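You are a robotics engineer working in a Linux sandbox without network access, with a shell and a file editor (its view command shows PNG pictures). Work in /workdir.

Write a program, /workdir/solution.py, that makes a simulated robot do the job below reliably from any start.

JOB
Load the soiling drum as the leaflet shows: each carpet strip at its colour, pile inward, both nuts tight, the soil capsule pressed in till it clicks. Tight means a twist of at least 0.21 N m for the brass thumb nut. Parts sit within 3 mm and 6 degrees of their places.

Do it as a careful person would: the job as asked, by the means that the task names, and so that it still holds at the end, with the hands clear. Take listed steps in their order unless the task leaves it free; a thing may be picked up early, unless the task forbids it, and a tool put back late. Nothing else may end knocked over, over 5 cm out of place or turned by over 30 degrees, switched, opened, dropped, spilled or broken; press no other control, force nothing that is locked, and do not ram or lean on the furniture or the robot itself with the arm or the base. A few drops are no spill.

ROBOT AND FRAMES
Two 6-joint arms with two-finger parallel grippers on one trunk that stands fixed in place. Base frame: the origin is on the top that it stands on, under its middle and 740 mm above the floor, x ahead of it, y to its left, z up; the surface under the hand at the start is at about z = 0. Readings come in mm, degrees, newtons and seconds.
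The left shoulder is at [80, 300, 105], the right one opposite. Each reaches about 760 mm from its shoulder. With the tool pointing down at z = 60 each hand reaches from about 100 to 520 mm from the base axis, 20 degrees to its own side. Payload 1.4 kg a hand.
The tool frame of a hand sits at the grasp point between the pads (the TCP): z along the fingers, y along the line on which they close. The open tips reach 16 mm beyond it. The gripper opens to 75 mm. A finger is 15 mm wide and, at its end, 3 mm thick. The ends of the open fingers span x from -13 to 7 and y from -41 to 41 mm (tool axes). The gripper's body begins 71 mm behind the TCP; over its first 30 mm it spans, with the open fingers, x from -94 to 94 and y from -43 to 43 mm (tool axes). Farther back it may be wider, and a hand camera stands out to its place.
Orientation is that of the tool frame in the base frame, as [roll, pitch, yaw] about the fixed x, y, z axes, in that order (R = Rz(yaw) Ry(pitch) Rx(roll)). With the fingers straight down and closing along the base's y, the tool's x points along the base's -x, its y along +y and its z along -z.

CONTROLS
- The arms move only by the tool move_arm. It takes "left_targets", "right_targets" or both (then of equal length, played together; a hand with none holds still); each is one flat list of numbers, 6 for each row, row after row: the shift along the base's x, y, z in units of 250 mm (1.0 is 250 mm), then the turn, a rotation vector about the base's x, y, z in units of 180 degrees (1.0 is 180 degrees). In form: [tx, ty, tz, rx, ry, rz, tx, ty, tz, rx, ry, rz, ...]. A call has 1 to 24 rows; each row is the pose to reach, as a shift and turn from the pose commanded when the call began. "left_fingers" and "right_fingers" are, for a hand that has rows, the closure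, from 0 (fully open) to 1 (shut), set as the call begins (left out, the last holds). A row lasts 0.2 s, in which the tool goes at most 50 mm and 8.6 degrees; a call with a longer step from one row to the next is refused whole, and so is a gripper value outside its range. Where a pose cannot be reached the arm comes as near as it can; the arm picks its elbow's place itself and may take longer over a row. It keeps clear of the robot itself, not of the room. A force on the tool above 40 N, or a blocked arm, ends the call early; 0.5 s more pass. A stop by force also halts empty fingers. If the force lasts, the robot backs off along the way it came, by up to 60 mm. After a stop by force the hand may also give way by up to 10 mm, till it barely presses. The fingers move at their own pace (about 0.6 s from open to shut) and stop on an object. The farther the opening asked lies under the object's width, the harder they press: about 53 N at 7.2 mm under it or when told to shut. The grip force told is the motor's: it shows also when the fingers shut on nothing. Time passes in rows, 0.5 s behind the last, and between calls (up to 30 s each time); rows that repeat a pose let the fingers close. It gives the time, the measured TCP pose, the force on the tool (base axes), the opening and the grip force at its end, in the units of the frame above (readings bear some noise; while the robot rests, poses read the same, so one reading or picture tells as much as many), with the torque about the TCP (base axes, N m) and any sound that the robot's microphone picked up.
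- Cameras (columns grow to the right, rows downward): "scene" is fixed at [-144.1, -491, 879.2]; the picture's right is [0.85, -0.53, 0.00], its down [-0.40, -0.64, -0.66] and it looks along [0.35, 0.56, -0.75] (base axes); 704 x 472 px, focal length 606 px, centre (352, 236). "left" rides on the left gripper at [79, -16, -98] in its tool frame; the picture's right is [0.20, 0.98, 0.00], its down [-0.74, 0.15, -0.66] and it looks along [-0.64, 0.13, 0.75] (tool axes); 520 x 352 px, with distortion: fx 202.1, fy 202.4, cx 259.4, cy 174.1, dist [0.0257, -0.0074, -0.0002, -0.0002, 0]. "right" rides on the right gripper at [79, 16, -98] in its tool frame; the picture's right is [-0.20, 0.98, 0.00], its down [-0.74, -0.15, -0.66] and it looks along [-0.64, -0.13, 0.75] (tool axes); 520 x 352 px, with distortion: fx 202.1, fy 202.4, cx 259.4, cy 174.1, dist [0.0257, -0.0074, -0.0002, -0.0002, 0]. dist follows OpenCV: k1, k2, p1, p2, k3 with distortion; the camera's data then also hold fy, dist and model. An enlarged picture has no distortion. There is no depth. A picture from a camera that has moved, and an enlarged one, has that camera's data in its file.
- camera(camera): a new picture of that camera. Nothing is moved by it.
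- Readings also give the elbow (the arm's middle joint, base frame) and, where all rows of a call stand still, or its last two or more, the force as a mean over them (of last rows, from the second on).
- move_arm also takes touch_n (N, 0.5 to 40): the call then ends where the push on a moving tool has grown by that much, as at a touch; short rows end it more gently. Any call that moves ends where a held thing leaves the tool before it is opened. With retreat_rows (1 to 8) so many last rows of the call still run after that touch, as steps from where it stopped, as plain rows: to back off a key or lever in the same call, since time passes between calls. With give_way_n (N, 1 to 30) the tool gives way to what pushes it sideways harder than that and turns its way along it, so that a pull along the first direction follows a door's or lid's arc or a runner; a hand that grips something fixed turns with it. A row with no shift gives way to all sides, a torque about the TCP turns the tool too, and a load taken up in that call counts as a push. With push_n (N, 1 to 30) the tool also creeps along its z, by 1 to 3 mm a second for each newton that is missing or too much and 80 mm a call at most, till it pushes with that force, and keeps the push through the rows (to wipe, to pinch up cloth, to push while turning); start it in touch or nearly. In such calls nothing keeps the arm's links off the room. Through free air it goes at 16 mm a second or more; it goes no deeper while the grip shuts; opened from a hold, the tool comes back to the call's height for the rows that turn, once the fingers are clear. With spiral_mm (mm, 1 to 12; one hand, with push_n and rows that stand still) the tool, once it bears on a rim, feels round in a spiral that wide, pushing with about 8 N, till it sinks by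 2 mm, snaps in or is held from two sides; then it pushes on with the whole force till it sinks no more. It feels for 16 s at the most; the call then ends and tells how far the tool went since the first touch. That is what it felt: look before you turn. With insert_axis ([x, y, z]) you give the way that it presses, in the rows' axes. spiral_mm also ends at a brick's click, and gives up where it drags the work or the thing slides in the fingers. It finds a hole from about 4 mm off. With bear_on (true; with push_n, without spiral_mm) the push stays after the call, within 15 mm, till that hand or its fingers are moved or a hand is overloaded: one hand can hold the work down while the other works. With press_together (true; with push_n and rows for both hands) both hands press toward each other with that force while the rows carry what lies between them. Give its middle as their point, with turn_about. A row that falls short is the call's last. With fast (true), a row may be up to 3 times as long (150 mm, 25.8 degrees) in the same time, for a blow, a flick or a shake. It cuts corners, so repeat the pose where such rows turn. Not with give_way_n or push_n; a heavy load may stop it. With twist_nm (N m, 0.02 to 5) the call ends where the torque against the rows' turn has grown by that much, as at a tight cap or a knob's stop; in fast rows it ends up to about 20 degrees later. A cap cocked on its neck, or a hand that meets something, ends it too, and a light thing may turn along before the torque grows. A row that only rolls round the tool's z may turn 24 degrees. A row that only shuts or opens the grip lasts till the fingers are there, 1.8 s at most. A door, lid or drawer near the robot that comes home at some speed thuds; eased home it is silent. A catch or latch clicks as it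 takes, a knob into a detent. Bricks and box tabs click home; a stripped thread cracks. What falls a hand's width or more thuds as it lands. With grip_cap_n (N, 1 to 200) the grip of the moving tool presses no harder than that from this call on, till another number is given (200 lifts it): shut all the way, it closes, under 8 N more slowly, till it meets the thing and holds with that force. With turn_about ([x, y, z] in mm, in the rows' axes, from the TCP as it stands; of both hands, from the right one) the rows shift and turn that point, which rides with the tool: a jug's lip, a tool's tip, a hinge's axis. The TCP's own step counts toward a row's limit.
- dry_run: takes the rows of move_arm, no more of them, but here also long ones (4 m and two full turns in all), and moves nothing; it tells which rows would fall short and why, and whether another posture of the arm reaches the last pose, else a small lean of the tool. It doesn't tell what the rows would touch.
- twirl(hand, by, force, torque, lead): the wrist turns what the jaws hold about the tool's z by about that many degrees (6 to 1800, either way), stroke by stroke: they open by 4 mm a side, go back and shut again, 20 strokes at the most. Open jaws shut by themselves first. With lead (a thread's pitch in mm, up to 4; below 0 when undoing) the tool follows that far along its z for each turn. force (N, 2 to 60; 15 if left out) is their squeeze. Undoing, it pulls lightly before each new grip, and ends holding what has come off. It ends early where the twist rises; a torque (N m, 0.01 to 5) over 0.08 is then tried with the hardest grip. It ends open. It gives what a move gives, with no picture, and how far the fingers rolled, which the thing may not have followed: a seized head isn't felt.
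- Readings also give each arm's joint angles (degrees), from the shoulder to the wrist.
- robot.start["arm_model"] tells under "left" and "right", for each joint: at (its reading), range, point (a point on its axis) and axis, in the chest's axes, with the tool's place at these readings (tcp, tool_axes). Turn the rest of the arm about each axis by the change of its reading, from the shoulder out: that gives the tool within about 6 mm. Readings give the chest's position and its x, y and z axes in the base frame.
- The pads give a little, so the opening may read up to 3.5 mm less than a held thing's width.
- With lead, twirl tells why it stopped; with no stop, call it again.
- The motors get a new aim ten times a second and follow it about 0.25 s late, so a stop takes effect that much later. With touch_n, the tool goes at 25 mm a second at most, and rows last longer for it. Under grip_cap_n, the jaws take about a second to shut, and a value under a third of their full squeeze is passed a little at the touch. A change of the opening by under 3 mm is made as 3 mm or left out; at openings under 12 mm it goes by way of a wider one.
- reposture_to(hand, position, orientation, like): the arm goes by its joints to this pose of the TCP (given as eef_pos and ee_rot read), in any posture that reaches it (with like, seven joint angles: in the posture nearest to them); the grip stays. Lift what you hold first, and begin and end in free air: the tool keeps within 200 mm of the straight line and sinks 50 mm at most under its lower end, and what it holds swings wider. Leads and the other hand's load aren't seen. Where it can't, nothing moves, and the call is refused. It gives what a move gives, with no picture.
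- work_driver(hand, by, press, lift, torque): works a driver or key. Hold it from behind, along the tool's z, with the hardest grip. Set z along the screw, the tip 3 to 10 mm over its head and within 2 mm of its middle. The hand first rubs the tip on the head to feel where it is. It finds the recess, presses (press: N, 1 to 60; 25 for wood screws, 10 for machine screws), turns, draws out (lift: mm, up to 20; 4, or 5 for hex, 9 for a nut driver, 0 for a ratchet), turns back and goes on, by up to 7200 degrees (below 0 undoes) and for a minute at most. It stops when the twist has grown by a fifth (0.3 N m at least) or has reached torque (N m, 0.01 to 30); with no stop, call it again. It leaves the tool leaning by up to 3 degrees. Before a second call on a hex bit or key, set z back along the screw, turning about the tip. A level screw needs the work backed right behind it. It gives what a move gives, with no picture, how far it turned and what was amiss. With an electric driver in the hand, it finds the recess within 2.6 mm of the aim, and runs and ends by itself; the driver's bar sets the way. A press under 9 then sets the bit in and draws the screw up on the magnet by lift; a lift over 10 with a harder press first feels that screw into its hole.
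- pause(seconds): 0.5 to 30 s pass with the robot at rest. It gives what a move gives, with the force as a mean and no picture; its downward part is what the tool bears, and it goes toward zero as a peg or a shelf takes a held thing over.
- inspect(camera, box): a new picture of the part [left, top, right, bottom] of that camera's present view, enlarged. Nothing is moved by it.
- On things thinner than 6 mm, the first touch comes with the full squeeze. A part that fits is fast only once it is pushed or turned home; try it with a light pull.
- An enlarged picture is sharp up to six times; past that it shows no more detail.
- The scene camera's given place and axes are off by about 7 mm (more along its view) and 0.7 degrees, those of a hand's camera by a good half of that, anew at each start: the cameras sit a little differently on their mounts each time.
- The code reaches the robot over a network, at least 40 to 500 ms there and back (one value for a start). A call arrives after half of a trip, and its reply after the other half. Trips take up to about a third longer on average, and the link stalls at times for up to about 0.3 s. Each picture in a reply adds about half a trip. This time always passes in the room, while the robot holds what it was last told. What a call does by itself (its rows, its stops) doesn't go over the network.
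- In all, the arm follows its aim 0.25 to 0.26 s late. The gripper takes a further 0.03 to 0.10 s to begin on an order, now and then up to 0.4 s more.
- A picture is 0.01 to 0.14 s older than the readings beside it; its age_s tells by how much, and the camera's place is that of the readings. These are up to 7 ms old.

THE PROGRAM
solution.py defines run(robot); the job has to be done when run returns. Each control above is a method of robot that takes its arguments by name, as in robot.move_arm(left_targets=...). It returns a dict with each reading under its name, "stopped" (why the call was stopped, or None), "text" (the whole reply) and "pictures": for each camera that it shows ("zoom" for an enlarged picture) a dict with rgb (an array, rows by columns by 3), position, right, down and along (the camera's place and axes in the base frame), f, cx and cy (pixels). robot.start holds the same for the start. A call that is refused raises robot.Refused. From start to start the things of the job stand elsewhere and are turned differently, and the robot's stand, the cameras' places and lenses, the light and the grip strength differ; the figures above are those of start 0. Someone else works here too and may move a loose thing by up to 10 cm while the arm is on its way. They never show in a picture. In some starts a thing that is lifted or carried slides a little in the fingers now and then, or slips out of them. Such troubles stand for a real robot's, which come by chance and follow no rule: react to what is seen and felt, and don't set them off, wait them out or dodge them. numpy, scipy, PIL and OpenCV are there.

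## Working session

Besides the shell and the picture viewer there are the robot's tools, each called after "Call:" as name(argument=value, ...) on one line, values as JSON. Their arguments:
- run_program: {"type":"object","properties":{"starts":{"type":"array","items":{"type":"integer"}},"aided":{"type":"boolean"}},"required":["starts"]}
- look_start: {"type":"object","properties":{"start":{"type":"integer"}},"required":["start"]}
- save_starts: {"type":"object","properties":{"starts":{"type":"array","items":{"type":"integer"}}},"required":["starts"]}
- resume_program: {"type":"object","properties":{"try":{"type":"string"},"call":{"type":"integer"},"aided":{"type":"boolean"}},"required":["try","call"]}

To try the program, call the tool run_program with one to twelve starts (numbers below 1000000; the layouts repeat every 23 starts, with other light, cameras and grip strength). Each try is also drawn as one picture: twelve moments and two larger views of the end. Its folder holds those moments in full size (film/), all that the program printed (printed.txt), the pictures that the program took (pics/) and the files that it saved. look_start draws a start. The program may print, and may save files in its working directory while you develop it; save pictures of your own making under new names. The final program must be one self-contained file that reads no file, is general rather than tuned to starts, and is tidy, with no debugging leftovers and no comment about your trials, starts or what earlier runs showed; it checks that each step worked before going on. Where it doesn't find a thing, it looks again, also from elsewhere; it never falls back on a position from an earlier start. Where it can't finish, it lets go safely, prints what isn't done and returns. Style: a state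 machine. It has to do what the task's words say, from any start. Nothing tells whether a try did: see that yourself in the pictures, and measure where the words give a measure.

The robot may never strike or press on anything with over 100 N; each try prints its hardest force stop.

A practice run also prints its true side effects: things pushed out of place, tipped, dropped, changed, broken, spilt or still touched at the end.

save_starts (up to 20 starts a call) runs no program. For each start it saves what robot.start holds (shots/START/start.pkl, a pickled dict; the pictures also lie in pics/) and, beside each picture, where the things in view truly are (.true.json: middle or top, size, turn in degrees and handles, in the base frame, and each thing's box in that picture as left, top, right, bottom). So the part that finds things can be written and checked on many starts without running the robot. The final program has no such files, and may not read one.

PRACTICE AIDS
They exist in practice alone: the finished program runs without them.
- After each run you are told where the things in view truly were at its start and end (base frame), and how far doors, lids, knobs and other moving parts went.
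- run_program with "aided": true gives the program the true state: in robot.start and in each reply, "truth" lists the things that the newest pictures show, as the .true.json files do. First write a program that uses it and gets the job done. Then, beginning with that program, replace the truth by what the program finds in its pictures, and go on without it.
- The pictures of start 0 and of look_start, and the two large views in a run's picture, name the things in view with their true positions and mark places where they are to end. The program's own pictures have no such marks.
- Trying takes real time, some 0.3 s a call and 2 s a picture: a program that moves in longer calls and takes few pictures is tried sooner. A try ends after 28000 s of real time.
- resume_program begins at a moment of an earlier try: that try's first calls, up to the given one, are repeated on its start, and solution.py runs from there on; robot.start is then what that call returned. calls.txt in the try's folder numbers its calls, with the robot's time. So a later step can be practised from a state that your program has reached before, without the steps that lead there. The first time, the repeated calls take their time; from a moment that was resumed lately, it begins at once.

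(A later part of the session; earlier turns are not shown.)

```bash
cd /workdir && cat src/60_job.py src/52_strip.py
```

```text
# ---------------------------------------------------------------- the state machine

class Job:
    """Each state is a method that does its step and names the next state."""

    TRIES = 7

    def __init__(self, robot):
        self.bench = Bench(robot)
        self.parts = None
        self.failures = 0
        self.state = "wake"

    @property
    def part(self):
        return self.parts[0]

    def note(self, trouble):
        print("%s, %s: %s" % (self.part.name if self.parts else "bench", self.state, trouble))
        self.failures += 1

    def step(self):
        snap(self, self.state)
        dbg('==', self.state, self.part.name if self.parts else '')
        try:
            self.state = getattr(self, self.state)()
        except Trouble as trouble:
            self.note(trouble)
            self.state = "end" if self.state == "stop" else "recover" if self.failures < self.TRIES else "stop"

    def wake(self):
        bench = self.bench
        for arm in (bench.left, bench.right):
            bench.park(arm)
        for arm in (bench.left, bench.right):
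            bench.find_fingers(arm)
        return "survey"

    def survey(self):
        bench = self.bench
        bench.find_drum()
        bench.find_studs(bench.calibrate(bench.left))
        bench.take_over(bench.right)
        bench.calibrate(bench.right)
        strips = [Strip(bench, colour, i) for colour in ("cream", "red") for i in range(3)]
        nut = Nut(bench)
        self.parts = [*strips, Tumbler(bench, bench.left, bench.right), Ring(bench, bench.left),
                      Lid(bench, bench.right), nut, Nut(bench, nut), Capsule(bench)]
        return "find"

    def find(self):
        self.part.find()
        return "draw_out" if self.part.cramped else "pick"

    def draw_out(self):
        self.part.draw_out()
        self.failures += 1
        return "find"

    def pick(self):
        self.part.pick()
        return "place"

    def place(self):
        self.part.place()
        return "check"

    def check(self):
        if self.part.check():
            return "secure"
        self.note("it is not in its place")
        return "mend" if self.failures < self.TRIES else "stop"

    def mend(self):
        return "check" if self.part.mend() else "find"

    def secure(self):
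        self.part.secure()
        self.parts.pop(0)
        self.failures = 0
        return "find" if self.parts else "stop"

    def recover(self):
        """Get clear, and go on from where the part now is."""
        if self.parts is None:
            return "wake"
        part = self.part
        self.bench.call("pause", seconds=0.5)
        if not part.in_hand():
            part.let_go()
        part.arm.lift(30)
        if part.in_hand() and part.stands_alone and (part.cramped or self.failures % 2 == 0):
            part.put_back()
            return "find"
        return "place" if part.in_hand() else "find" if part.picked_at is None else "check"

    def stop(self):
        if self.parts is None:
            print("Not done: the whole job")
        elif self.parts:
            print("Not done:", ", ".join(part.name for part in self.parts))
            if self.part.in_hand():
                self.part.put_back()
            self.part.let_go()
        for arm in (self.bench.left, self.bench.right):
            self.bench.park(arm)
        return "end"


def run(robot):
    job = Job(robot)
    while job.state != "end":
        job.step()
# ---------------------------------------------------------------- the parts

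def pinch(point, yaw, lean, depth=12.0):
    """The tool pose that pinches this point, heading yaw, the fingers leaning forward."""
    return pose(point) @ rz(yaw) @ ry(-lean) @ FINGERS_DOWN @ at(z=-depth)


class Part:
    """Something to be found, picked up, put in its place and checked."""

    name = ""
    widths = (0, 0)
    stands_alone = False
    cramped = False
    carry_z = SAFE_Z + 15

    def __init__(self, bench, arm):
        self.bench, self.arm = bench, arm
        self.lying = None
        self.held = None
        self.picked_at = None

    @property
    def carried(self):
        return self.arm.tool @ self.held

    def in_hand(self):
        return self.held is not None and self.widths[0] < self.arm.width < self.widths[1]

    def slid(self, reach, turn):
        """Poses that the part may have after sliding between the pads."""
        pads = self.arm.tool @ at(z=10)
        return around(pads, 1.5, reach, 1.5, reach, pitches=span(turn, 2)) @ inv(pads) @ self.carried

    def take(self, grasp, force=200.0):
        """Come down on the part with this grasp, given in its own frame, and shut the fingers."""
        arm, target = self.arm, self.lying @ grasp
        arm.settle(at(z=16) @ target, 1.5, 2)
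        if all(arm.lower(target) > 5 for _ in range(2)):
            raise Trouble("the fingers met something")
        arm.settle(target, 1.2, 2)
        arm.grip(0, force)
        dbg('take', self.name, arm.width, gap(target, arm.tool))
        self.held = inv(grasp)
        if not self.in_hand():
            raise Trouble("the grip missed")
        self.picked_at = arm.tool
        arm.load_width = self.widths[0]

    def insert(self, mouth, depth, hover=4.0):
        """Bring the part's foot from over the height mouth to depth below it. True if it went in."""
        arm = self.arm
        arm.glide(self.over(mouth + hover + 4))
        for radius in (0.0, 3.0, 4.5):
            arm.settle(self.over(mouth + hover), 0.6, 3)
            dbg('aim', gap(self.over(mouth + hover), arm.tool))
            if radius:
                arm.stir(radius, hover + 2.5)
                dbg('stirred', gap(self.over(mouth), arm.tool), arm.force)
            if arm.lower(self.over(mouth - depth), 3, 6) < depth / 2:
                return True
            dbg('held up', gap(self.over(mouth), arm.tool), arm.force)
        arm.lift(depth + 5)
        return False

    def mend(self):
        """Set the part right if it sits nearly in its place. True if that was tried."""
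        return False

    def secure(self):
        """Make the part fast in its place."""

    def let_go(self, spread=8.0):
        self.held = None
        if self.arm.width < self.widths[1]:
            self.arm.grip(self.arm.width + spread)

    def put_back(self):
        """Set the part down where it was taken."""
        arm = self.arm
        arm.rise(self.carry_z)
        arm.travel(arm.raised(self.picked_at, self.carry_z))
        arm.glide(arm.eased(at(z=45) @ self.picked_at))
        arm.lower(self.picked_at)
        self.let_go()
        self.picked_at = None
        arm.lift(40)


class Strip(Part):
    widths = (7.5, 12.5)
    carry_z = 222.0
    LEAN = 15.0

    def __init__(self, bench, colour, index):
        super().__init__(bench, bench.left)
        self.name = "%s strip %d" % (colour, index + 1)
        self.colour, self.index = colour, index
        azimuth = self.arm.azimuth(bench.drum[:3, 3])
        slots = [bench.drum @ rz(a + 60 * (colour == "red")) @ at(SLOT_R, 0, FLOOR_Z + STRIP_LENGTH) @ rz(180)
                 for a in (0, 120, 240)]
        self.slot = sorted(slots, key=lambda T: -T[:3, 1] @ heading(azimuth))[index]
        way = np.sign(self.slot[:3, 1] @ heading(azimuth))
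        self.grasp = pinch((4, 0, -8), 90 * way, self.LEAN)

    def find(self):
        bench, arm = self.bench, self.arm
        bench.take_over(arm)
        if bench.rack is None:
            bench.find_rack()
        places = sorted((bench.rack @ T for T in RACK[self.colour]), key=lambda T: -norm(T[:3, 3] - arm.foot))
        guess = places[self.index]
        azimuth = arm.azimuth(guess[:3, 3])
        for turn in (0, 25, -25):
            yaw = azimuth + wrap(bearing(guess[:3, 0]) - azimuth, 180) + turn
            arm.travel(arm.eased(pinch(guess[:3, 3] + UP * 62, yaw, 10)))
            if turn == 0:
                arm.grip(32)
            view = arm.look(apply(guess, grid((-20, 20), (-45, 45), (-40, 10))))
            start = search(view, strip_face_shape, around(guess, 1.5, 9, 12, 0, span(4, 4)), 1.5)
            fit = Fit([(view, strip_face_shape)], guess, (5, 5, 0.5, 1, 1.5, 3), (2, 1, 0.6), start)
            dbg('strip', P6(inv(guess) @ fit.T), fit.share, pile_colour(view, fit.T))
            if fit.share > 0.6 and pile_colour(view, fit.T) == self.colour:
                self.lying = upright(fit.T)
                return
        raise Trouble("it is not in the rack")

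    def pick(self):
        arm = self.arm
        arm.travel(arm.eased(at(z=40) @ self.lying @ self.grasp))
        self.take(self.grasp)
        arm.lift(40)

    def over(self, z):
        """The tool pose that has the strip's foot at the height z over its slot."""
        strip = self.slot @ at(z=z - FLOOR_Z)
        return self.arm.eased(strip @ inv(self.held), apply(strip, -UP * STRIP_LENGTH), 1.5)

    def measure(self):
        """See how the strip sits in the fingers."""
        arm, guess = self.arm, self.arm.tool @ inv(self.grasp)
        view = arm.look(apply(self.carried, grid((-10, 20), (-33, 33), (-94, 5)))).tints(0.4)
        fits = []
        for middle, y, z, turn in ((guess @ at(z=1.5), 3, 4.5, 3), (self.carried, 6, 9, 12)):
            start = search(view, strip_edge_shape, around(middle, 1.5, 0, y, z, (0,), span(turn, 1), span(2, 1)), 1.0)
            fits.append(Fit([(view, strip_edge_shape)], guess, (0.5, 2, 3, 4, 1.5, 0.5), (2, 1, 0.5), start, 4))
        as_gripped, slid = fits
        fit = slid if slid.share > as_gripped.share + 0.1 else as_gripped
        dbg('held', P6(inv(guess) @ fit.T), apply(inv(guess) @ fit.T, (0, 0, -86)), round(fit.share, 2), arm.width)
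        if fit.share > 0.45:
            self.held = inv(arm.tool) @ fit.T

    def place(self):
        arm = self.arm
        arm.rise(185)
        arm.travel(arm.raised(arm.tool, self.carry_z), self.over(STUD_TOP + 10))
        for _ in range(3):
            arm.glide(self.over(GUIDE_Z + 16))
            self.bench.glance(arm, True)
            self.measure()
            if self.insert(GUIDE_Z, 8):
                break
        else:
            raise Trouble("it does not enter its slot")
        tip_over_foot = apply(inv(self.held), UP * FINGERTIP)[2] + STRIP_LENGTH
        for z in (45, max(FLOOR_Z + 1.5, COLLAR_Z + 0.5 - tip_over_foot)):
            lag = arm.lower(self.over(z))
            dbg('down', z, lag, arm.force)
            if lag > 12:
                raise Trouble("it sticks in its slot")
        self.let_go()
        arm.lift(45)

    def check(self):
        arm = self.arm
        if norm(gap(arm.tool, self.slot)[:2]) > 40:
            arm.rise()
            arm.travel(arm.eased(at(z=50) @ self.slot @ self.grasp))
            arm.grip(32)
        self.bench.sight_drum(arm)
        view = arm.look(apply(self.slot, grid((-15, 20), (-35, 35), (-10, 10))))
        fit = Fit([(view.tints(), strip_top_shape)], self.slot, (0.7, 0.7, 4, 0.3, 0.3, 0.5), (3, 1.5, 0.8), contrast=4)
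        off = inv(self.slot) @ fit.T
        dbg('check', P6(off), fit.share, pile_colour(view, fit.T))
        arm.rise()
        return fit.share > 0.5 and norm(off[:3, 3]) < 4
```

Call:
run_program(starts=[174,175,176,177,178,179,180,181,182,183,184,185])

```text
start 174: the program ran to its end; ended at 1053 s after 629 calls; force stops 0; side effects: none; picture: runs/051_start174/film.png
truly, at the start (base frame, mm): cream carpet strip middle [312.0, 285.0, 48.0], turned -90.0 degrees; red carpet strip middle [312.0, 375.0, 48.0], turned -90.0 degrees; cream carpet strip middle [358.0, 285.0, 48.0], turned -90.0 degrees; red carpet strip middle [358.0, 375.0, 48.0], turned -90.0 degrees; cream carpet strip middle [404.0, 285.0, 48.0], turned -90.0 degrees; red carpet strip middle [404.0, 375.0, 48.0], turned -90.0 degrees; studded tumbler middle [128.0, -149.0, 19.0], turned -94.0 degrees; orange seal ring middle [293.0, 562.0, 8.0], turned -88.0 degrees; clear drum lid middle [365.0, -140.0, 17.0], turned -90.0 degrees; brass thumb nut middle [146.0, 29.0, 10.0], turned -86.0 degrees; brass thumb nut middle [208.0, -58.0, 10.0], turned -92.0 degrees; leaflet middle [552.0, 200.0, 133.0], turned -83.0 degrees; notebook middle [575.0, -370.0, 7.0], turned -86.0 degrees; soiling drum middle [295.0, 110.0, 61.0], turned -90.0 degrees
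truly, at the end (base frame, mm): cream carpet strip middle [269.0, 66.0, 49.0], turned 150.0 degrees; red carpet strip middle [244.0, 110.0, 49.0], turned 90.0 degrees; cream carpet strip middle [269.0, 154.0, 49.0], turned 30.0 degrees; red carpet strip middle [320.0, 65.0, 49.0], turned -150.0 degrees; cream carpet strip middle [346.0, 110.0, 49.0], turned -90.0 degrees; red carpet strip middle [320.0, 154.0, 49.0], turned -30.0 degrees; studded tumbler middle [294.0, 110.0, 25.0], turned -92.0 degrees; orange seal ring middle [295.0, 111.0, 86.0], turned -171.0 degrees; clear drum lid middle [295.0, 109.0, 111.0], turned -90.0 degrees; brass thumb nut middle [295.0, 23.0, 112.0], turned -57.0 degrees; brass thumb nut middle [295.0, 197.0, 112.0], turned -118.0 degrees; soil capsule middle [295.0, 109.0, 118.0], turned -165.0 degrees; soiling drum middle [295.0, 110.0, 61.0], turned -90.0 degrees; leaflet middle [552.0, 200.0, 133.0], turned -83.0 degrees; notebook middle [575.0, -370.0, 7.0], turned -86.0 degrees

start 175: the program ran to its end; ended at 956 s after 627 calls; force stops 0; side effects: none; picture: runs/051_start175/film.png
truly, at the start (base frame, mm): cream carpet strip middle [312.0, 285.0, 48.0], turned -90.0 degrees; red carpet strip middle [312.0, 375.0, 48.0], turned -90.0 degrees; cream carpet strip middle [358.0, 285.0, 48.0], turned -90.0 degrees; red carpet strip middle [358.0, 375.0, 48.0], turned -90.0 degrees; cream carpet strip middle [404.0, 285.0, 48.0], turned -90.0 degrees; red carpet strip middle [404.0, 375.0, 48.0], turned -90.0 degrees; studded tumbler middle [163.0, -220.0, 19.0], turned -116.0 degrees; orange seal ring middle [362.0, 510.0, 8.0], turned -94.0 degrees; clear drum lid middle [376.0, -156.0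, 17.0], turned -90.0 degrees; brass thumb nut middle [89.0, 2.0, 10.0], turned -67.0 degrees; brass thumb nut middle [228.0, -72.0, 10.0], turned -125.0 degrees; soil capsule middle [240.0, 440.0, 34.0], turned -90.0 degrees; leaflet middle [592.0, 180.0, 133.0], turned -90.0 degrees; notebook middle [575.0, -370.0, 7.0], turned -86.0 degrees; soiling drum middle [295.0, 110.0, 61.0], turned -90.0 degrees
truly, at the end (base frame, mm): cream carpet strip middle [269.0, 66.0, 49.0], turned 150.0 degrees; red carpet strip middle [244.0, 111.0, 49.0], turned 90.0 degrees; cream carpet strip middle [269.0, 154.0, 49.0], turned 30.0 degrees; red carpet strip middle [321.0, 66.0, 49.0], turned -150.0 degrees; cream carpet strip middle [346.0, 111.0, 49.0], turned -90.0 degrees; red carpet strip middle [320.0, 154.0, 49.0], turned -30.0 degrees; studded tumbler middle [294.0, 111.0, 25.0], turned -90.0 degrees; orange seal ring middle [296.0, 110.0, 86.0], turned 132.0 degrees; clear drum lid middle [295.0, 109.0, 111.0], turned -90.0 degrees; brass thumb nut middle [295.0, 197.0, 112.0], turned 17.0 degrees; brass thumb nut middle [295.0, 23.0, 112.0], turned -102.0 degrees; soil capsule middle [295.0, 109.0, 118.0], turned -169.0 degrees; soiling drum middle [295.0, 110.0, 61.0], turned -90.0 degrees; notebook middle [575.0, -370.0, 7.0], turned -86.0 degrees; leaflet middle [592.0, 180.0, 133.0], turned -90.0 degrees

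start 176: the program ran to its end; ended at 1048 s after 652 calls; force stops 0; side effects: none; picture: runs/051_start176/film.png
truly, at the start (base frame, mm): cream carpet strip middle [312.0, 285.0, 48.0], turned -90.0 degrees; red carpet strip middle [312.0, 375.0, 48.0], turned -90.0 degrees; cream carpet strip middle [358.0, 285.0, 48.0], turned -90.0 degrees; red carpet strip middle [358.0, 375.0, 48.0], turned -90.0 degrees; cream carpet strip middle [404.0, 285.0, 48.0], turned -90.0 degrees; red carpet strip middle [404.0, 375.0, 48.0], turned -90.0 degrees; studded tumbler middle [138.0, -210.0, 19.0], turned -88.0 degrees; orange seal ring middle [393.0, 552.0, 8.0], turned -96.0 degrees; clear drum lid middle [375.0, -149.0, 17.0], turned -92.0 degrees; brass thumb nut middle [129.0, -18.0, 10.0], turned -54.0 degrees; brass thumb nut middle [232.0, -174.0, 10.0], turned -112.0 degrees; soil capsule middle [240.0, 440.0, 34.0], turned -90.0 degrees; notebook middle [575.0, -370.0, 7.0], turned -86.0 degrees; soiling drum middle [295.0, 110.0, 61.0], turned -90.0 degrees; leaflet middle [591.0, 135.0, 133.0], turned -90.0 degrees
truly, at the end (base frame, mm): cream carpet strip middle [269.0, 66.0, 49.0], turned 150.0 degrees; red carpet strip middle [244.0, 110.0, 49.0], turned 90.0 degrees; cream carpet strip middle [269.0, 155.0, 49.0], turned 30.0 degrees; red carpet strip middle [321.0, 66.0, 49.0], turned -150.0 degrees; cream carpet strip middle [346.0, 111.0, 49.0], turned -90.0 degrees; red carpet strip middle [320.0, 155.0, 49.0], turned -30.0 degrees; studded tumbler middle [294.0, 111.0, 25.0], turned -91.0 degrees; orange seal ring middle [296.0, 110.0, 86.0], turned -168.0 degrees; clear drum lid middle [295.0, 109.0, 111.0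], turned -90.0 degrees; brass thumb nut middle [295.0, 197.0, 112.0], turned -75.0 degrees; brass thumb nut middle [295.0, 23.0, 112.0], turned -78.0 degrees; soil capsule middle [295.0, 109.0, 118.0], turned -170.0 degrees; soiling drum middle [295.0, 110.0, 61.0], turned -90.0 degrees; notebook middle [575.0, -370.0, 7.0], turned -86.0 degrees; leaflet middle [591.0, 135.0, 133.0], turned -90.0 degrees

start 177: the program ran to its end; ended at 1155 s after 641 calls; force stops 0; side effects: none; picture: runs/051_start177/film.png
truly, at the start (base frame, mm): cream carpet strip middle [312.0, 285.0, 48.0], turned -90.0 degrees; red carpet strip middle [312.0, 375.0, 48.0], turned -90.0 degrees; cream carpet strip middle [358.0, 285.0, 48.0], turned -90.0 degrees; red carpet strip middle [358.0, 375.0, 48.0], turned -90.0 degrees; cream carpet strip middle [404.0, 285.0, 48.0], turned -90.0 degrees; red carpet strip middle [404.0, 375.0, 48.0], turned -90.0 degrees; studded tumbler middle [126.0, -91.0, 19.0], turned -128.0 degrees; orange seal ring middle [484.0, 533.0, 8.0], turned -109.0 degrees; clear drum lid middle [371.0, -138.0, 17.0], turned -88.0 degrees; brass thumb nut middle [213.0, -24.0, 10.0], turned -116.0 degrees; brass thumb nut middle [224.0, -130.0, 10.0], turned -95.0 degrees; soil capsule middle [240.0, 440.0, 34.0], turned -90.0 degrees; notebook middle [575.0, -370.0, 7.0], turned -86.0 degrees; soiling drum middle [295.0, 110.0, 61.0], turned -90.0 degrees; leaflet middle [588.0, 117.0, 133.0], turned -89.0 degrees
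truly, at the end (base frame, mm): cream carpet strip middle [269.0, 66.0, 49.0], turned 150.0 degrees; red carpet strip middle [244.0, 110.0, 49.0], turned 90.0 degrees; cream carpet strip middle [269.0, 154.0, 49.0], turned 30.0 degrees; red carpet strip middle [320.0, 65.0, 49.0], turned -150.0 degrees; cream carpet strip middle [346.0, 110.0, 49.0], turned -90.0 degrees; red carpet strip middle [320.0, 154.0, 49.0], turned -30.0 degrees; studded tumbler middle [294.0, 111.0, 25.0], turned -90.0 degrees; orange seal ring middle [296.0, 109.0, 86.0], turned -173.0 degrees; clear drum lid middle [295.0, 109.0, 111.0], turned -90.0 degrees; brass thumb nut middle [295.0, 197.0, 112.0], turned -153.0 degrees; brass thumb nut middle [295.0, 23.0, 112.0], turned -63.0 degrees; soil capsule middle [295.0, 109.0, 118.0], turned -170.0 degrees; soiling drum middle [295.0, 110.0, 61.0], turned -90.0 degrees; notebook middle [575.0, -370.0, 7.0], turned -86.0 degrees; leaflet middle [588.0, 117.0, 133.0], turned -89.0 degrees
lid, place: it slipped out of the hand
lid, check: it is not in its place

start 178: the program ran to its end; ended at 1008 s after 638 calls; force stops 0; side effects: none; picture: runs/051_start178/film.png
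truly, at the start (base frame, mm): cream carpet strip middle [312.0, 285.0, 48.0], turned -90.0 degrees; red carpet strip middle [312.0, 375.0, 48.0], turned -90.0 degrees; cream carpet strip middle [358.0, 285.0, 48.0], turned -90.0 degrees; red carpet strip middle [358.0, 375.0, 48.0], turned -90.0 degrees; cream carpet strip middle [404.0, 285.0, 48.0], turned -90.0 degrees; red carpet strip middle [404.0, 375.0, 48.0], turned -90.0 degrees; orange seal ring middle [473.0, 529.0, 8.0], turned -73.0 degrees; clear drum lid middle [365.0, -140.0, 17.0], turned -90.0 degrees; brass thumb nut middle [185.0, -68.0, 10.0], turned -109.0 degrees; brass thumb nut middle [87.0, -45.0, 10.0], turned -72.0 degrees; soil capsule middle [240.0, 440.0, 34.0], turned -90.0 degrees; notebook middle [575.0, -370.0, 7.0], turned -86.0 degrees; soiling drum middle [295.0, 110.0, 61.0], turned -90.0 degrees; leaflet middle [582.0, 146.0, 133.0], turned -90.0 degrees
truly, at the end (base frame, mm): cream carpet strip middle [269.0, 66.0, 49.0], turned 150.0 degrees; red carpet strip middle [244.0, 110.0, 49.0], turned 90.0 degrees; cream carpet strip middle [269.0, 154.0, 49.0], turned 30.0 degrees; red carpet strip middle [320.0, 65.0, 49.0], turned -150.0 degrees; cream carpet strip middle [346.0, 110.0, 49.0], turned -90.0 degrees; red carpet strip middle [321.0, 154.0, 49.0], turned -30.0 degrees; studded tumbler middle [294.0, 111.0, 25.0], turned -89.0 degrees; orange seal ring middle [295.0, 110.0, 86.0], turned -155.0 degrees; clear drum lid middle [295.0, 109.0, 111.0], turned -90.0 degrees; brass thumb nut middle [295.0, 23.0, 112.0], turned -76.0 degrees; brass thumb nut middle [295.0, 197.0, 112.0], turned -163.0 degrees; soil capsule middle [295.0, 109.0, 118.0], turned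 -167.0 degrees; soiling drum middle [295.0, 110.0, 61.0], turned -90.0 degrees; notebook middle [575.0, -370.0, 7.0], turned -86.0 degrees; leaflet middle [582.0, 146.0, 133.0], turned -90.0 degrees
seal ring, pick: it slipped out of the hand
seal ring, check: it is not in its place

start 179: the program ran to its end; ended at 1085 s after 703 calls; force stops 0; side effects: none; picture: runs/051_start179/film.png
truly, at the start (base frame, mm): cream carpet strip middle [312.0, 285.0, 48.0], turned -90.0 degrees; red carpet strip middle [312.0, 375.0, 48.0], turned -90.0 degrees; cream carpet strip middle [358.0, 285.0, 48.0], turned -90.0 degrees; red carpet strip middle [358.0, 375.0, 48.0], turned -90.0 degrees; cream carpet strip middle [404.0, 285.0, 48.0], turned -90.0 degrees; red carpet strip middle [404.0, 375.0, 48.0], turned -90.0 degrees; studded tumbler middle [112.0, -163.0, 19.0], turned -83.0 degrees; orange seal ring middle [380.0, 523.0, 8.0], turned -96.0 degrees; clear drum lid middle [374.0, -133.0, 17.0], turned -89.0 degrees; brass thumb nut middle [93.0, 34.0, 10.0], turned -75.0 degrees; brass thumb nut middle [203.0, -28.0, 10.0], turned -123.0 degrees; soil capsule middle [240.0, 440.0, 34.0], turned -90.0 degrees; notebook middle [575.0, -370.0, 7.0], turned -86.0 degrees; soiling drum middle [295.0, 110.0, 61.0], turned -90.0 degrees; leaflet middle [588.0, 110.0, 133.0], turned -90.0 degrees
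truly, at the end (base frame, mm): cream carpet strip middle [269.0, 66.0, 49.0], turned 150.0 degrees; red carpet strip middle [244.0, 111.0, 49.0], turned 90.0 degrees; cream carpet strip middle [269.0, 155.0, 49.0], turned 30.0 degrees; red carpet strip middle [320.0, 65.0, 49.0], turned -150.0 degrees; cream carpet strip middle [347.0, 110.0, 49.0], turned -90.0 degrees; red carpet strip middle [321.0, 154.0, 49.0], turned -30.0 degrees; studded tumbler middle [295.0, 108.0, 25.0], turned 31.0 degrees; orange seal ring middle [296.0, 110.0, 86.0], turned -167.0 degrees; clear drum lid middle [295.0, 109.0, 111.0], turned -90.0 degrees; brass thumb nut middle [295.0, 23.0, 112.0], turned -65.0 degrees; brass thumb nut middle [295.0, 197.0, 112.0], turned -152.0 degrees; soil capsule middle [294.0, 109.0, 118.0], turned -170.0 degrees; soiling drum middle [295.0, 110.0, 61.0], turned -90.0 degrees; notebook middle [575.0, -370.0, 7.0], turned -86.0 degrees; leaflet middle [588.0, 110.0, 133.0], turned -90.0 degrees
thumb nut 2, pick: it is no longer where it was

start 180: the program ran to its end; ended at 980 s after 629 calls; force stops 0; side effects: none; picture: runs/051_start180/film.png
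truly, at the start (base frame, mm): cream carpet strip middle [312.0, 285.0, 48.0], turned -90.0 degrees; red carpet strip middle [312.0, 375.0, 48.0], turned -90.0 degrees; cream carpet strip middle [358.0, 285.0, 48.0], turned -90.0 degrees; red carpet strip middle [358.0, 375.0, 48.0], turned -90.0 degrees; cream carpet strip middle [404.0, 285.0, 48.0], turned -90.0 degrees; red carpet strip middle [404.0, 375.0, 48.0], turned -90.0 degrees; studded tumbler middle [149.0, -141.0, 19.0], turned -74.0 degrees; orange seal ring middle [470.0, 517.0, 8.0], turned -85.0 degrees; clear drum lid middle [370.0, -158.0, 17.0], turned -93.0 degrees; brass thumb nut middle [226.0, -93.0, 10.0], turned -76.0 degrees; brass thumb nut middle [183.0, -34.0, 10.0], turned -110.0 degrees; soil capsule middle [240.0, 440.0, 34.0], turned -90.0 degrees; notebook middle [575.0, -370.0, 7.0], turned -86.0 degrees; soiling drum middle [295.0, 110.0, 61.0], turned -90.0 degrees; leaflet middle [588.0, 83.0, 133.0], turned -90.0 degrees
truly, at the end (base frame, mm): cream carpet strip middle [270.0, 65.0, 49.0], turned 150.0 degrees; red carpet strip middle [244.0, 110.0, 49.0], turned 90.0 degrees; cream carpet strip middle [269.0, 155.0, 49.0], turned 30.0 degrees; red carpet strip middle [320.0, 66.0, 49.0], turned -150.0 degrees; cream carpet strip middle [346.0, 111.0, 49.0], turned -90.0 degrees; red carpet strip middle [321.0, 154.0, 49.0], turned -30.0 degrees; studded tumbler middle [294.0, 110.0, 25.0], turned 32.0 degrees; orange seal ring middle [294.0, 111.0, 86.0], turned -131.0 degrees; clear drum lid middle [295.0, 109.0, 111.0], turned -90.0 degrees; brass thumb nut middle [295.0, 23.0, 112.0], turned -48.0 degrees; brass thumb nut middle [295.0, 197.0, 112.0], turned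 -130.0 degrees; soil capsule middle [295.0, 109.0, 118.0], turned -166.0 degrees; soiling drum middle [295.0, 110.0, 61.0], turned -90.0 degrees; notebook middle [575.0, -370.0, 7.0], turned -86.0 degrees

start 181: the program ran to its end; ended at 1120 s after 657 calls; force stops 0; side effects: none; picture: runs/051_start181/film.png
truly, at the start (base frame, mm): cream carpet strip middle [312.0, 285.0, 48.0], turned -90.0 degrees; red carpet strip middle [312.0, 375.0, 48.0], turned -90.0 degrees; cream carpet strip middle [358.0, 285.0, 48.0], turned -90.0 degrees; red carpet strip middle [358.0, 375.0, 48.0], turned -90.0 degrees; cream carpet strip middle [404.0, 285.0, 48.0], turned -90.0 degrees; red carpet strip middle [404.0, 375.0, 48.0], turned -90.0 degrees; studded tumbler middle [125.0, -185.0, 19.0], turned -99.0 degrees; orange seal ring middle [315.0, 567.0, 8.0], turned -92.0 degrees; clear drum lid middle [365.0, -140.0, 17.0], turned -90.0 degrees; brass thumb nut middle [200.0, -58.0, 10.0], turned -106.0 degrees; brass thumb nut middle [147.0, -90.0, 10.0], turned -51.0 degrees; leaflet middle [563.0, 201.0, 133.0], turned -90.0 degrees; notebook middle [575.0, -370.0, 7.0], turned -86.0 degrees; soiling drum middle [295.0, 110.0, 61.0], turned -90.0 degrees
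truly, at the end (base frame, mm): cream carpet strip middle [269.0, 66.0, 49.0], turned 150.0 degrees; red carpet strip middle [244.0, 110.0, 49.0], turned 90.0 degrees; cream carpet strip middle [269.0, 154.0, 49.0], turned 30.0 degrees; red carpet strip middle [320.0, 66.0, 49.0], turned -150.0 degrees; cream carpet strip middle [346.0, 109.0, 49.0], turned -90.0 degrees; red carpet strip middle [320.0, 155.0, 49.0], turned -30.0 degrees; studded tumbler middle [293.0, 111.0, 25.0], turned -90.0 degrees; orange seal ring middle [294.0, 110.0, 86.0], turned -173.0 degrees; clear drum lid middle [295.0, 109.0, 111.0], turned -90.0 degrees; brass thumb nut middle [295.0, 23.0, 112.0], turned -75.0 degrees; brass thumb nut middle [295.0, 197.0, 112.0], turned -73.0 degrees; soil capsule middle [295.0, 109.0, 118.0], turned -169.0 degrees; soiling drum middle [295.0, 110.0, 61.0], turned -90.0 degrees; leaflet middle [563.0, 201.0, 133.0], turned -90.0 degrees; notebook middle [575.0, -370.0, 7.0], turned -86.0 degrees

start 182: the program ran to its end; ended at 971 s after 646 calls; force stops 0; side effects: none; picture: runs/051_start182/film.png
truly, at the start (base frame, mm): cream carpet strip middle [312.0, 285.0, 48.0], turned -90.0 degrees; red carpet strip middle [312.0, 375.0, 48.0], turned -90.0 degrees; cream carpet strip middle [358.0, 285.0, 48.0], turned -90.0 degrees; red carpet strip middle [358.0, 375.0, 48.0], turned -90.0 degrees; cream carpet strip middle [404.0, 285.0, 48.0], turned -90.0 degrees; red carpet strip middle [404.0, 375.0, 48.0], turned -90.0 degrees; studded tumbler middle [137.0, -224.0, 19.0], turned -91.0 degrees; orange seal ring middle [389.0, 564.0, 8.0], turned -94.0 degrees; clear drum lid middle [365.0, -140.0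, 17.0], turned -90.0 degrees; brass thumb nut middle [156.0, -25.0, 10.0], turned -57.0 degrees; brass thumb nut middle [108.0, -109.0, 10.0], turned -98.0 degrees; soil capsule middle [240.0, 440.0, 34.0], turned -90.0 degrees; notebook middle [575.0, -370.0, 7.0], turned -86.0 degrees; soiling drum middle [295.0, 110.0, 61.0], turned -90.0 degrees; leaflet middle [584.0, 117.0, 133.0], turned -88.0 degrees
truly, at the end (base frame, mm): cream carpet strip middle [269.0, 66.0, 49.0], turned 150.0 degrees; red carpet strip middle [244.0, 110.0, 49.0], turned 90.0 degrees; cream carpet strip middle [270.0, 155.0, 49.0], turned 30.0 degrees; red carpet strip middle [320.0, 66.0, 49.0], turned -150.0 degrees; cream carpet strip middle [346.0, 110.0, 49.0], turned -90.0 degrees; red carpet strip middle [321.0, 154.0, 49.0], turned -30.0 degrees; studded tumbler middle [295.0, 110.0, 25.0], turned -91.0 degrees; orange seal ring middle [294.0, 110.0, 86.0], turned -170.0 degrees; clear drum lid middle [295.0, 109.0, 111.0], turned -90.0 degrees; brass thumb nut middle [295.0, 197.0, 112.0], turned -74.0 degrees; brass thumb nut middle [295.0, 23.0, 112.0], turned -56.0 degrees; soil capsule middle [295.0, 109.0, 118.0], turned -169.0 degrees; soiling drum middle [295.0, 110.0, 61.0], turned -90.0 degrees; notebook middle [575.0, -370.0, 7.0], turned -86.0 degrees; leaflet middle [584.0, 117.0, 133.0], turned -88.0 degrees

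start 183: the program ran to its end; ended at 1170 s after 635 calls; force stops 0; side effects: none; picture: runs/051_start183/film.png
truly, at the start (base frame, mm): cream carpet strip middle [312.0, 285.0, 48.0], turned -90.0 degrees; red carpet strip middle [312.0, 375.0, 48.0], turned -90.0 degrees; cream carpet strip middle [358.0, 285.0, 48.0], turned -90.0 degrees; red carpet strip middle [358.0, 375.0, 48.0], turned -90.0 degrees; cream carpet strip middle [404.0, 285.0, 48.0], turned -90.0 degrees; red carpet strip middle [404.0, 375.0, 48.0], turned -90.0 degrees; studded tumbler middle [208.0, -227.0, 19.0], turned -63.0 degrees; orange seal ring middle [440.0, 520.0, 8.0], turned -81.0 degrees; clear drum lid middle [365.0, -140.0, 17.0], turned -90.0 degrees; brass thumb nut middle [126.0, 26.0, 10.0], turned -94.0 degrees; brass thumb nut middle [139.0, -116.0, 10.0], turned -106.0 degrees; soil capsule middle [240.0, 440.0, 34.0], turned -90.0 degrees; notebook middle [575.0, -370.0, 7.0], turned -86.0 degrees; soiling drum middle [295.0, 110.0, 61.0], turned -90.0 degrees; leaflet middle [579.0, 113.0, 133.0], turned -90.0 degrees
truly, at the end (base frame, mm): cream carpet strip middle [269.0, 66.0, 49.0], turned 150.0 degrees; red carpet strip middle [244.0, 111.0, 49.0], turned 90.0 degrees; cream carpet strip middle [269.0, 154.0, 49.0], turned 30.0 degrees; red carpet strip middle [320.0, 66.0, 49.0], turned -150.0 degrees; cream carpet strip middle [346.0, 110.0, 49.0], turned -90.0 degrees; red carpet strip middle [320.0, 155.0, 49.0], turned -30.0 degrees; studded tumbler middle [294.0, 112.0, 25.0], turned -91.0 degrees; orange seal ring middle [295.0, 109.0, 86.0], turned -117.0 degrees; clear drum lid middle [295.0, 109.0, 111.0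], turned -89.0 degrees; brass thumb nut middle [295.0, 23.0, 112.0], turned -59.0 degrees; brass thumb nut middle [295.0, 197.0, 112.0], turned -121.0 degrees; soil capsule middle [295.0, 109.0, 118.0], turned -167.0 degrees; soiling drum middle [295.0, 110.0, 61.0], turned -90.0 degrees; notebook middle [575.0, -370.0, 7.0], turned -86.0 degrees; leaflet middle [579.0, 113.0, 133.0], turned -90.0 degrees
cream strip 3, place: it sticks in its slot

start 184: the program ran to its end; ended at 1163 s after 609 calls; force stops 0; side effects: none; picture: runs/051_start184/film.png
truly, at the start (base frame, mm): cream carpet strip middle [312.0, 285.0, 48.0], turned -90.0 degrees; red carpet strip middle [312.0, 375.0, 48.0], turned -90.0 degrees; cream carpet strip middle [358.0, 285.0, 48.0], turned -90.0 degrees; red carpet strip middle [358.0, 375.0, 48.0], turned -90.0 degrees; cream carpet strip middle [404.0, 285.0, 48.0], turned -90.0 degrees; red carpet strip middle [404.0, 375.0, 48.0], turned -90.0 degrees; orange seal ring middle [385.0, 550.0, 8.0], turned -78.0 degrees; clear drum lid middle [365.0, -140.0, 17.0], turned -90.0 degrees; brass thumb nut middle [187.0, -66.0, 10.0], turned -84.0 degrees; brass thumb nut middle [127.0, -92.0, 10.0], turned -62.0 degrees; soil capsule middle [240.0, 440.0, 34.0], turned -90.0 degrees; leaflet middle [557.0, 214.0, 133.0], turned -91.0 degrees; notebook middle [575.0, -370.0, 7.0], turned -86.0 degrees; soiling drum middle [295.0, 110.0, 61.0], turned -90.0 degrees
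truly, at the end (base frame, mm): cream carpet strip middle [269.0, 66.0, 49.0], turned 150.0 degrees; red carpet strip middle [244.0, 110.0, 49.0], turned 90.0 degrees; cream carpet strip middle [269.0, 154.0, 49.0], turned 30.0 degrees; red carpet strip middle [320.0, 66.0, 49.0], turned -150.0 degrees; cream carpet strip middle [346.0, 110.0, 49.0], turned -90.0 degrees; red carpet strip middle [321.0, 155.0, 49.0], turned -30.0 degrees; studded tumbler middle [294.0, 109.0, 25.0], turned -92.0 degrees; orange seal ring middle [295.0, 109.0, 86.0], turned -151.0 degrees; clear drum lid middle [296.0, 110.0, 111.0], turned -90.0 degrees; brass thumb nut middle [295.0, 23.0, 112.0], turned -56.0 degrees; brass thumb nut middle [295.0, 197.0, 112.0], turned -73.0 degrees; soil capsule middle [296.0, 110.0, 118.0], turned -167.0 degrees; soiling drum middle [295.0, 110.0, 61.0], turned -90.0 degrees; leaflet middle [557.0, 214.0, 133.0], turned -91.0 degrees; notebook middle [575.0, -370.0, 7.0], turned -86.0 degrees

start 185: the program ran to its end; ended at 960 s after 603 calls; force stops 0; side effects: none; picture: runs/051_start185/film.png
truly, at the start (base frame, mm): cream carpet strip middle [312.0, 285.0, 48.0], turned -90.0 degrees; red carpet strip middle [312.0, 375.0, 48.0], turned -90.0 degrees; cream carpet strip middle [358.0, 285.0, 48.0], turned -90.0 degrees; red carpet strip middle [358.0, 375.0, 48.0], turned -90.0 degrees; cream carpet strip middle [404.0, 285.0, 48.0], turned -90.0 degrees; red carpet strip middle [404.0, 375.0, 48.0], turned -90.0 degrees; studded tumbler middle [125.0, -109.0, 19.0], turned -118.0 degrees; orange seal ring middle [383.0, 538.0, 8.0], turned -92.0 degrees; clear drum lid middle [374.0, -139.0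, 17.0], turned -91.0 degrees; brass thumb nut middle [138.0, 39.0, 10.0], turned -102.0 degrees; brass thumb nut middle [239.0, -129.0, 10.0], turned -107.0 degrees; soil capsule middle [240.0, 440.0, 34.0], turned -90.0 degrees; notebook middle [575.0, -370.0, 7.0], turned -86.0 degrees; soiling drum middle [295.0, 110.0, 61.0], turned -90.0 degrees; leaflet middle [588.0, 110.0, 133.0], turned -90.0 degrees
truly, at the end (base frame, mm): cream carpet strip middle [269.0, 66.0, 49.0], turned 150.0 degrees; red carpet strip middle [244.0, 111.0, 49.0], turned 90.0 degrees; cream carpet strip middle [269.0, 154.0, 49.0], turned 30.0 degrees; red carpet strip middle [320.0, 66.0, 49.0], turned -150.0 degrees; cream carpet strip middle [346.0, 110.0, 49.0], turned -90.0 degrees; red carpet strip middle [321.0, 154.0, 49.0], turned -30.0 degrees; studded tumbler middle [295.0, 110.0, 25.0], turned -90.0 degrees; orange seal ring middle [295.0, 111.0, 86.0], turned -179.0 degrees; clear drum lid middle [294.0, 110.0, 111.0], turned -90.0 degrees; brass thumb nut middle [295.0, 197.0, 112.0], turned -120.0 degrees; brass thumb nut middle [295.0, 23.0, 112.0], turned -79.0 degrees; soil capsule middle [294.0, 111.0, 118.0], turned -169.0 degrees; soiling drum middle [295.0, 110.0, 61.0], turned -90.0 degrees; notebook middle [575.0, -370.0, 7.0], turned -86.0 degrees; leaflet middle [588.0, 110.0, 133.0], turned -90.0 degrees
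```

View /workdir/runs/051_start177/film.png

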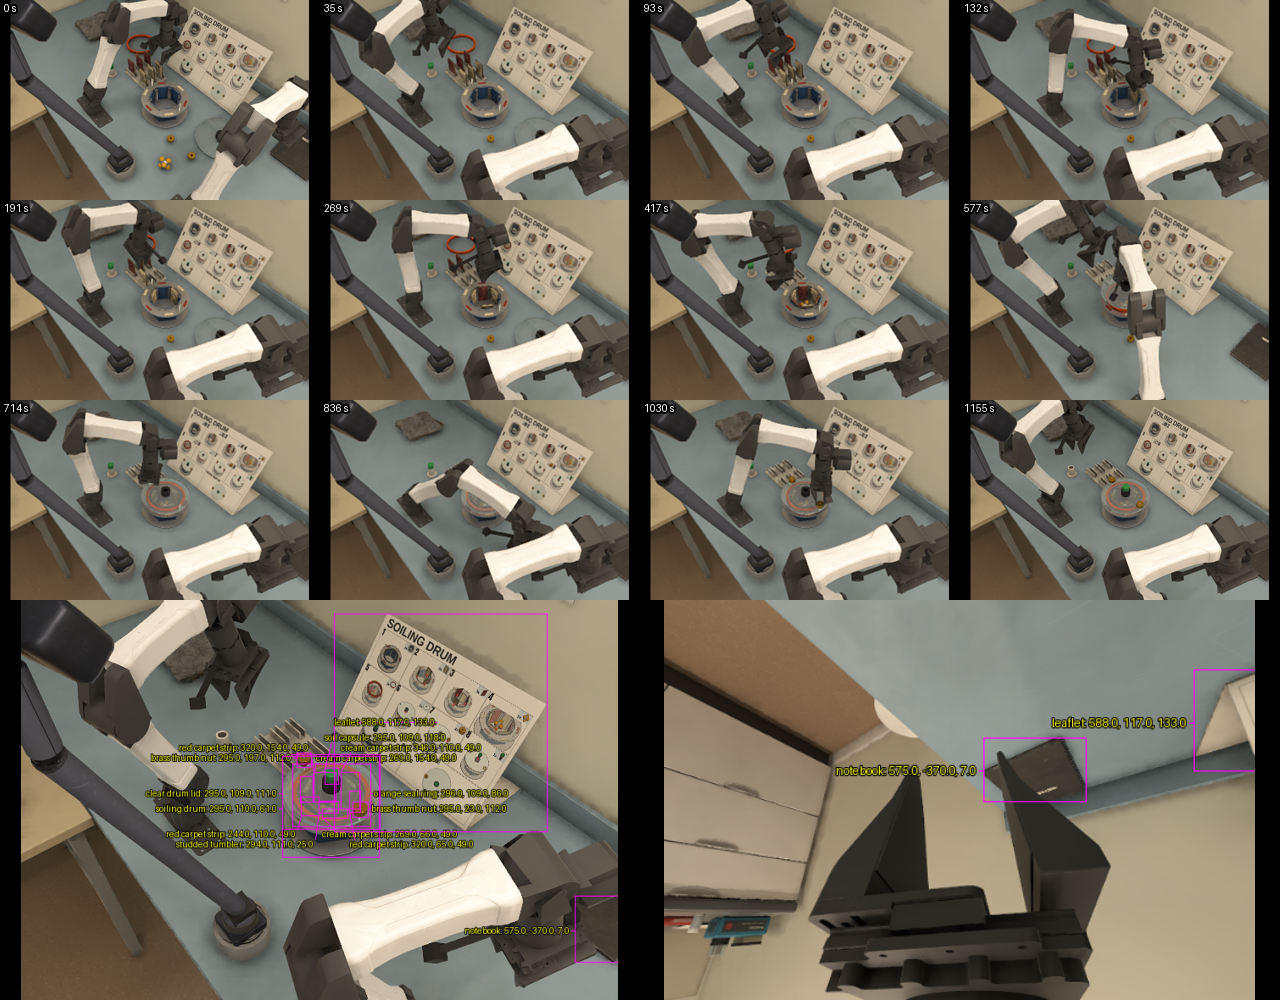

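```bash
cd /workdir && ls runs/051_start177 && for s in 174 175 176 177 178 179 180 181 182 183 184 185; do echo "== $s: $(cat runs/051_start$s/printed.txt | tr '\n' '|')"; done; tail -30 runs/051_start177/calls.txt | cut -c1-220
```

```text
calls.txt
film
film.png
pics
printed.txt
solution.py
== 174: 
== 175: 
== 176: 
== 177: lid, place: it slipped out of the hand|lid, check: it is not in its place|
== 178: seal ring, pick: it slipped out of the hand|seal ring, check: it is not in its place|
== 179: thumb nut 2, pick: it is no longer where it was|
== 180: 
== 181: 
== 182: 
== 183: cream strip 3, place: it sticks in its slot|
== 184: 
== 185: 
612 1110.2 s move_arm
613 1112.5 s move_arm
614 1114.2 s move_arm
615 1116.2 s move_arm
616 1117.7 s move_arm
617 1119.0 s move_arm
618 1120.9 s move_arm
619 1121.2 s inspect
620 1122.0 s inspect
621 1126.5 s move_arm
622 1127.8 s move_arm
623 1128.1 s inspect
624 1129.6 s move_arm
625 1131.0 s move_arm
626 1131.4 s inspect
627 1133.3 s move_arm
628 1134.7 s move_arm
629 1136.2 s move_arm
630 1137.6 s move_arm
631 1139.1 s move_arm
632 1140.6 s move_arm
633 1142.0 s move_arm
634 1143.5 s move_arm
635 1144.9 s move_arm
636 1146.8 s move_arm
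637 1148.1 s move_arm
638 1150.3 s move_arm
639 1150.7 s inspect
640 1151.5 s inspect
641 1154.8 s move_arm
```

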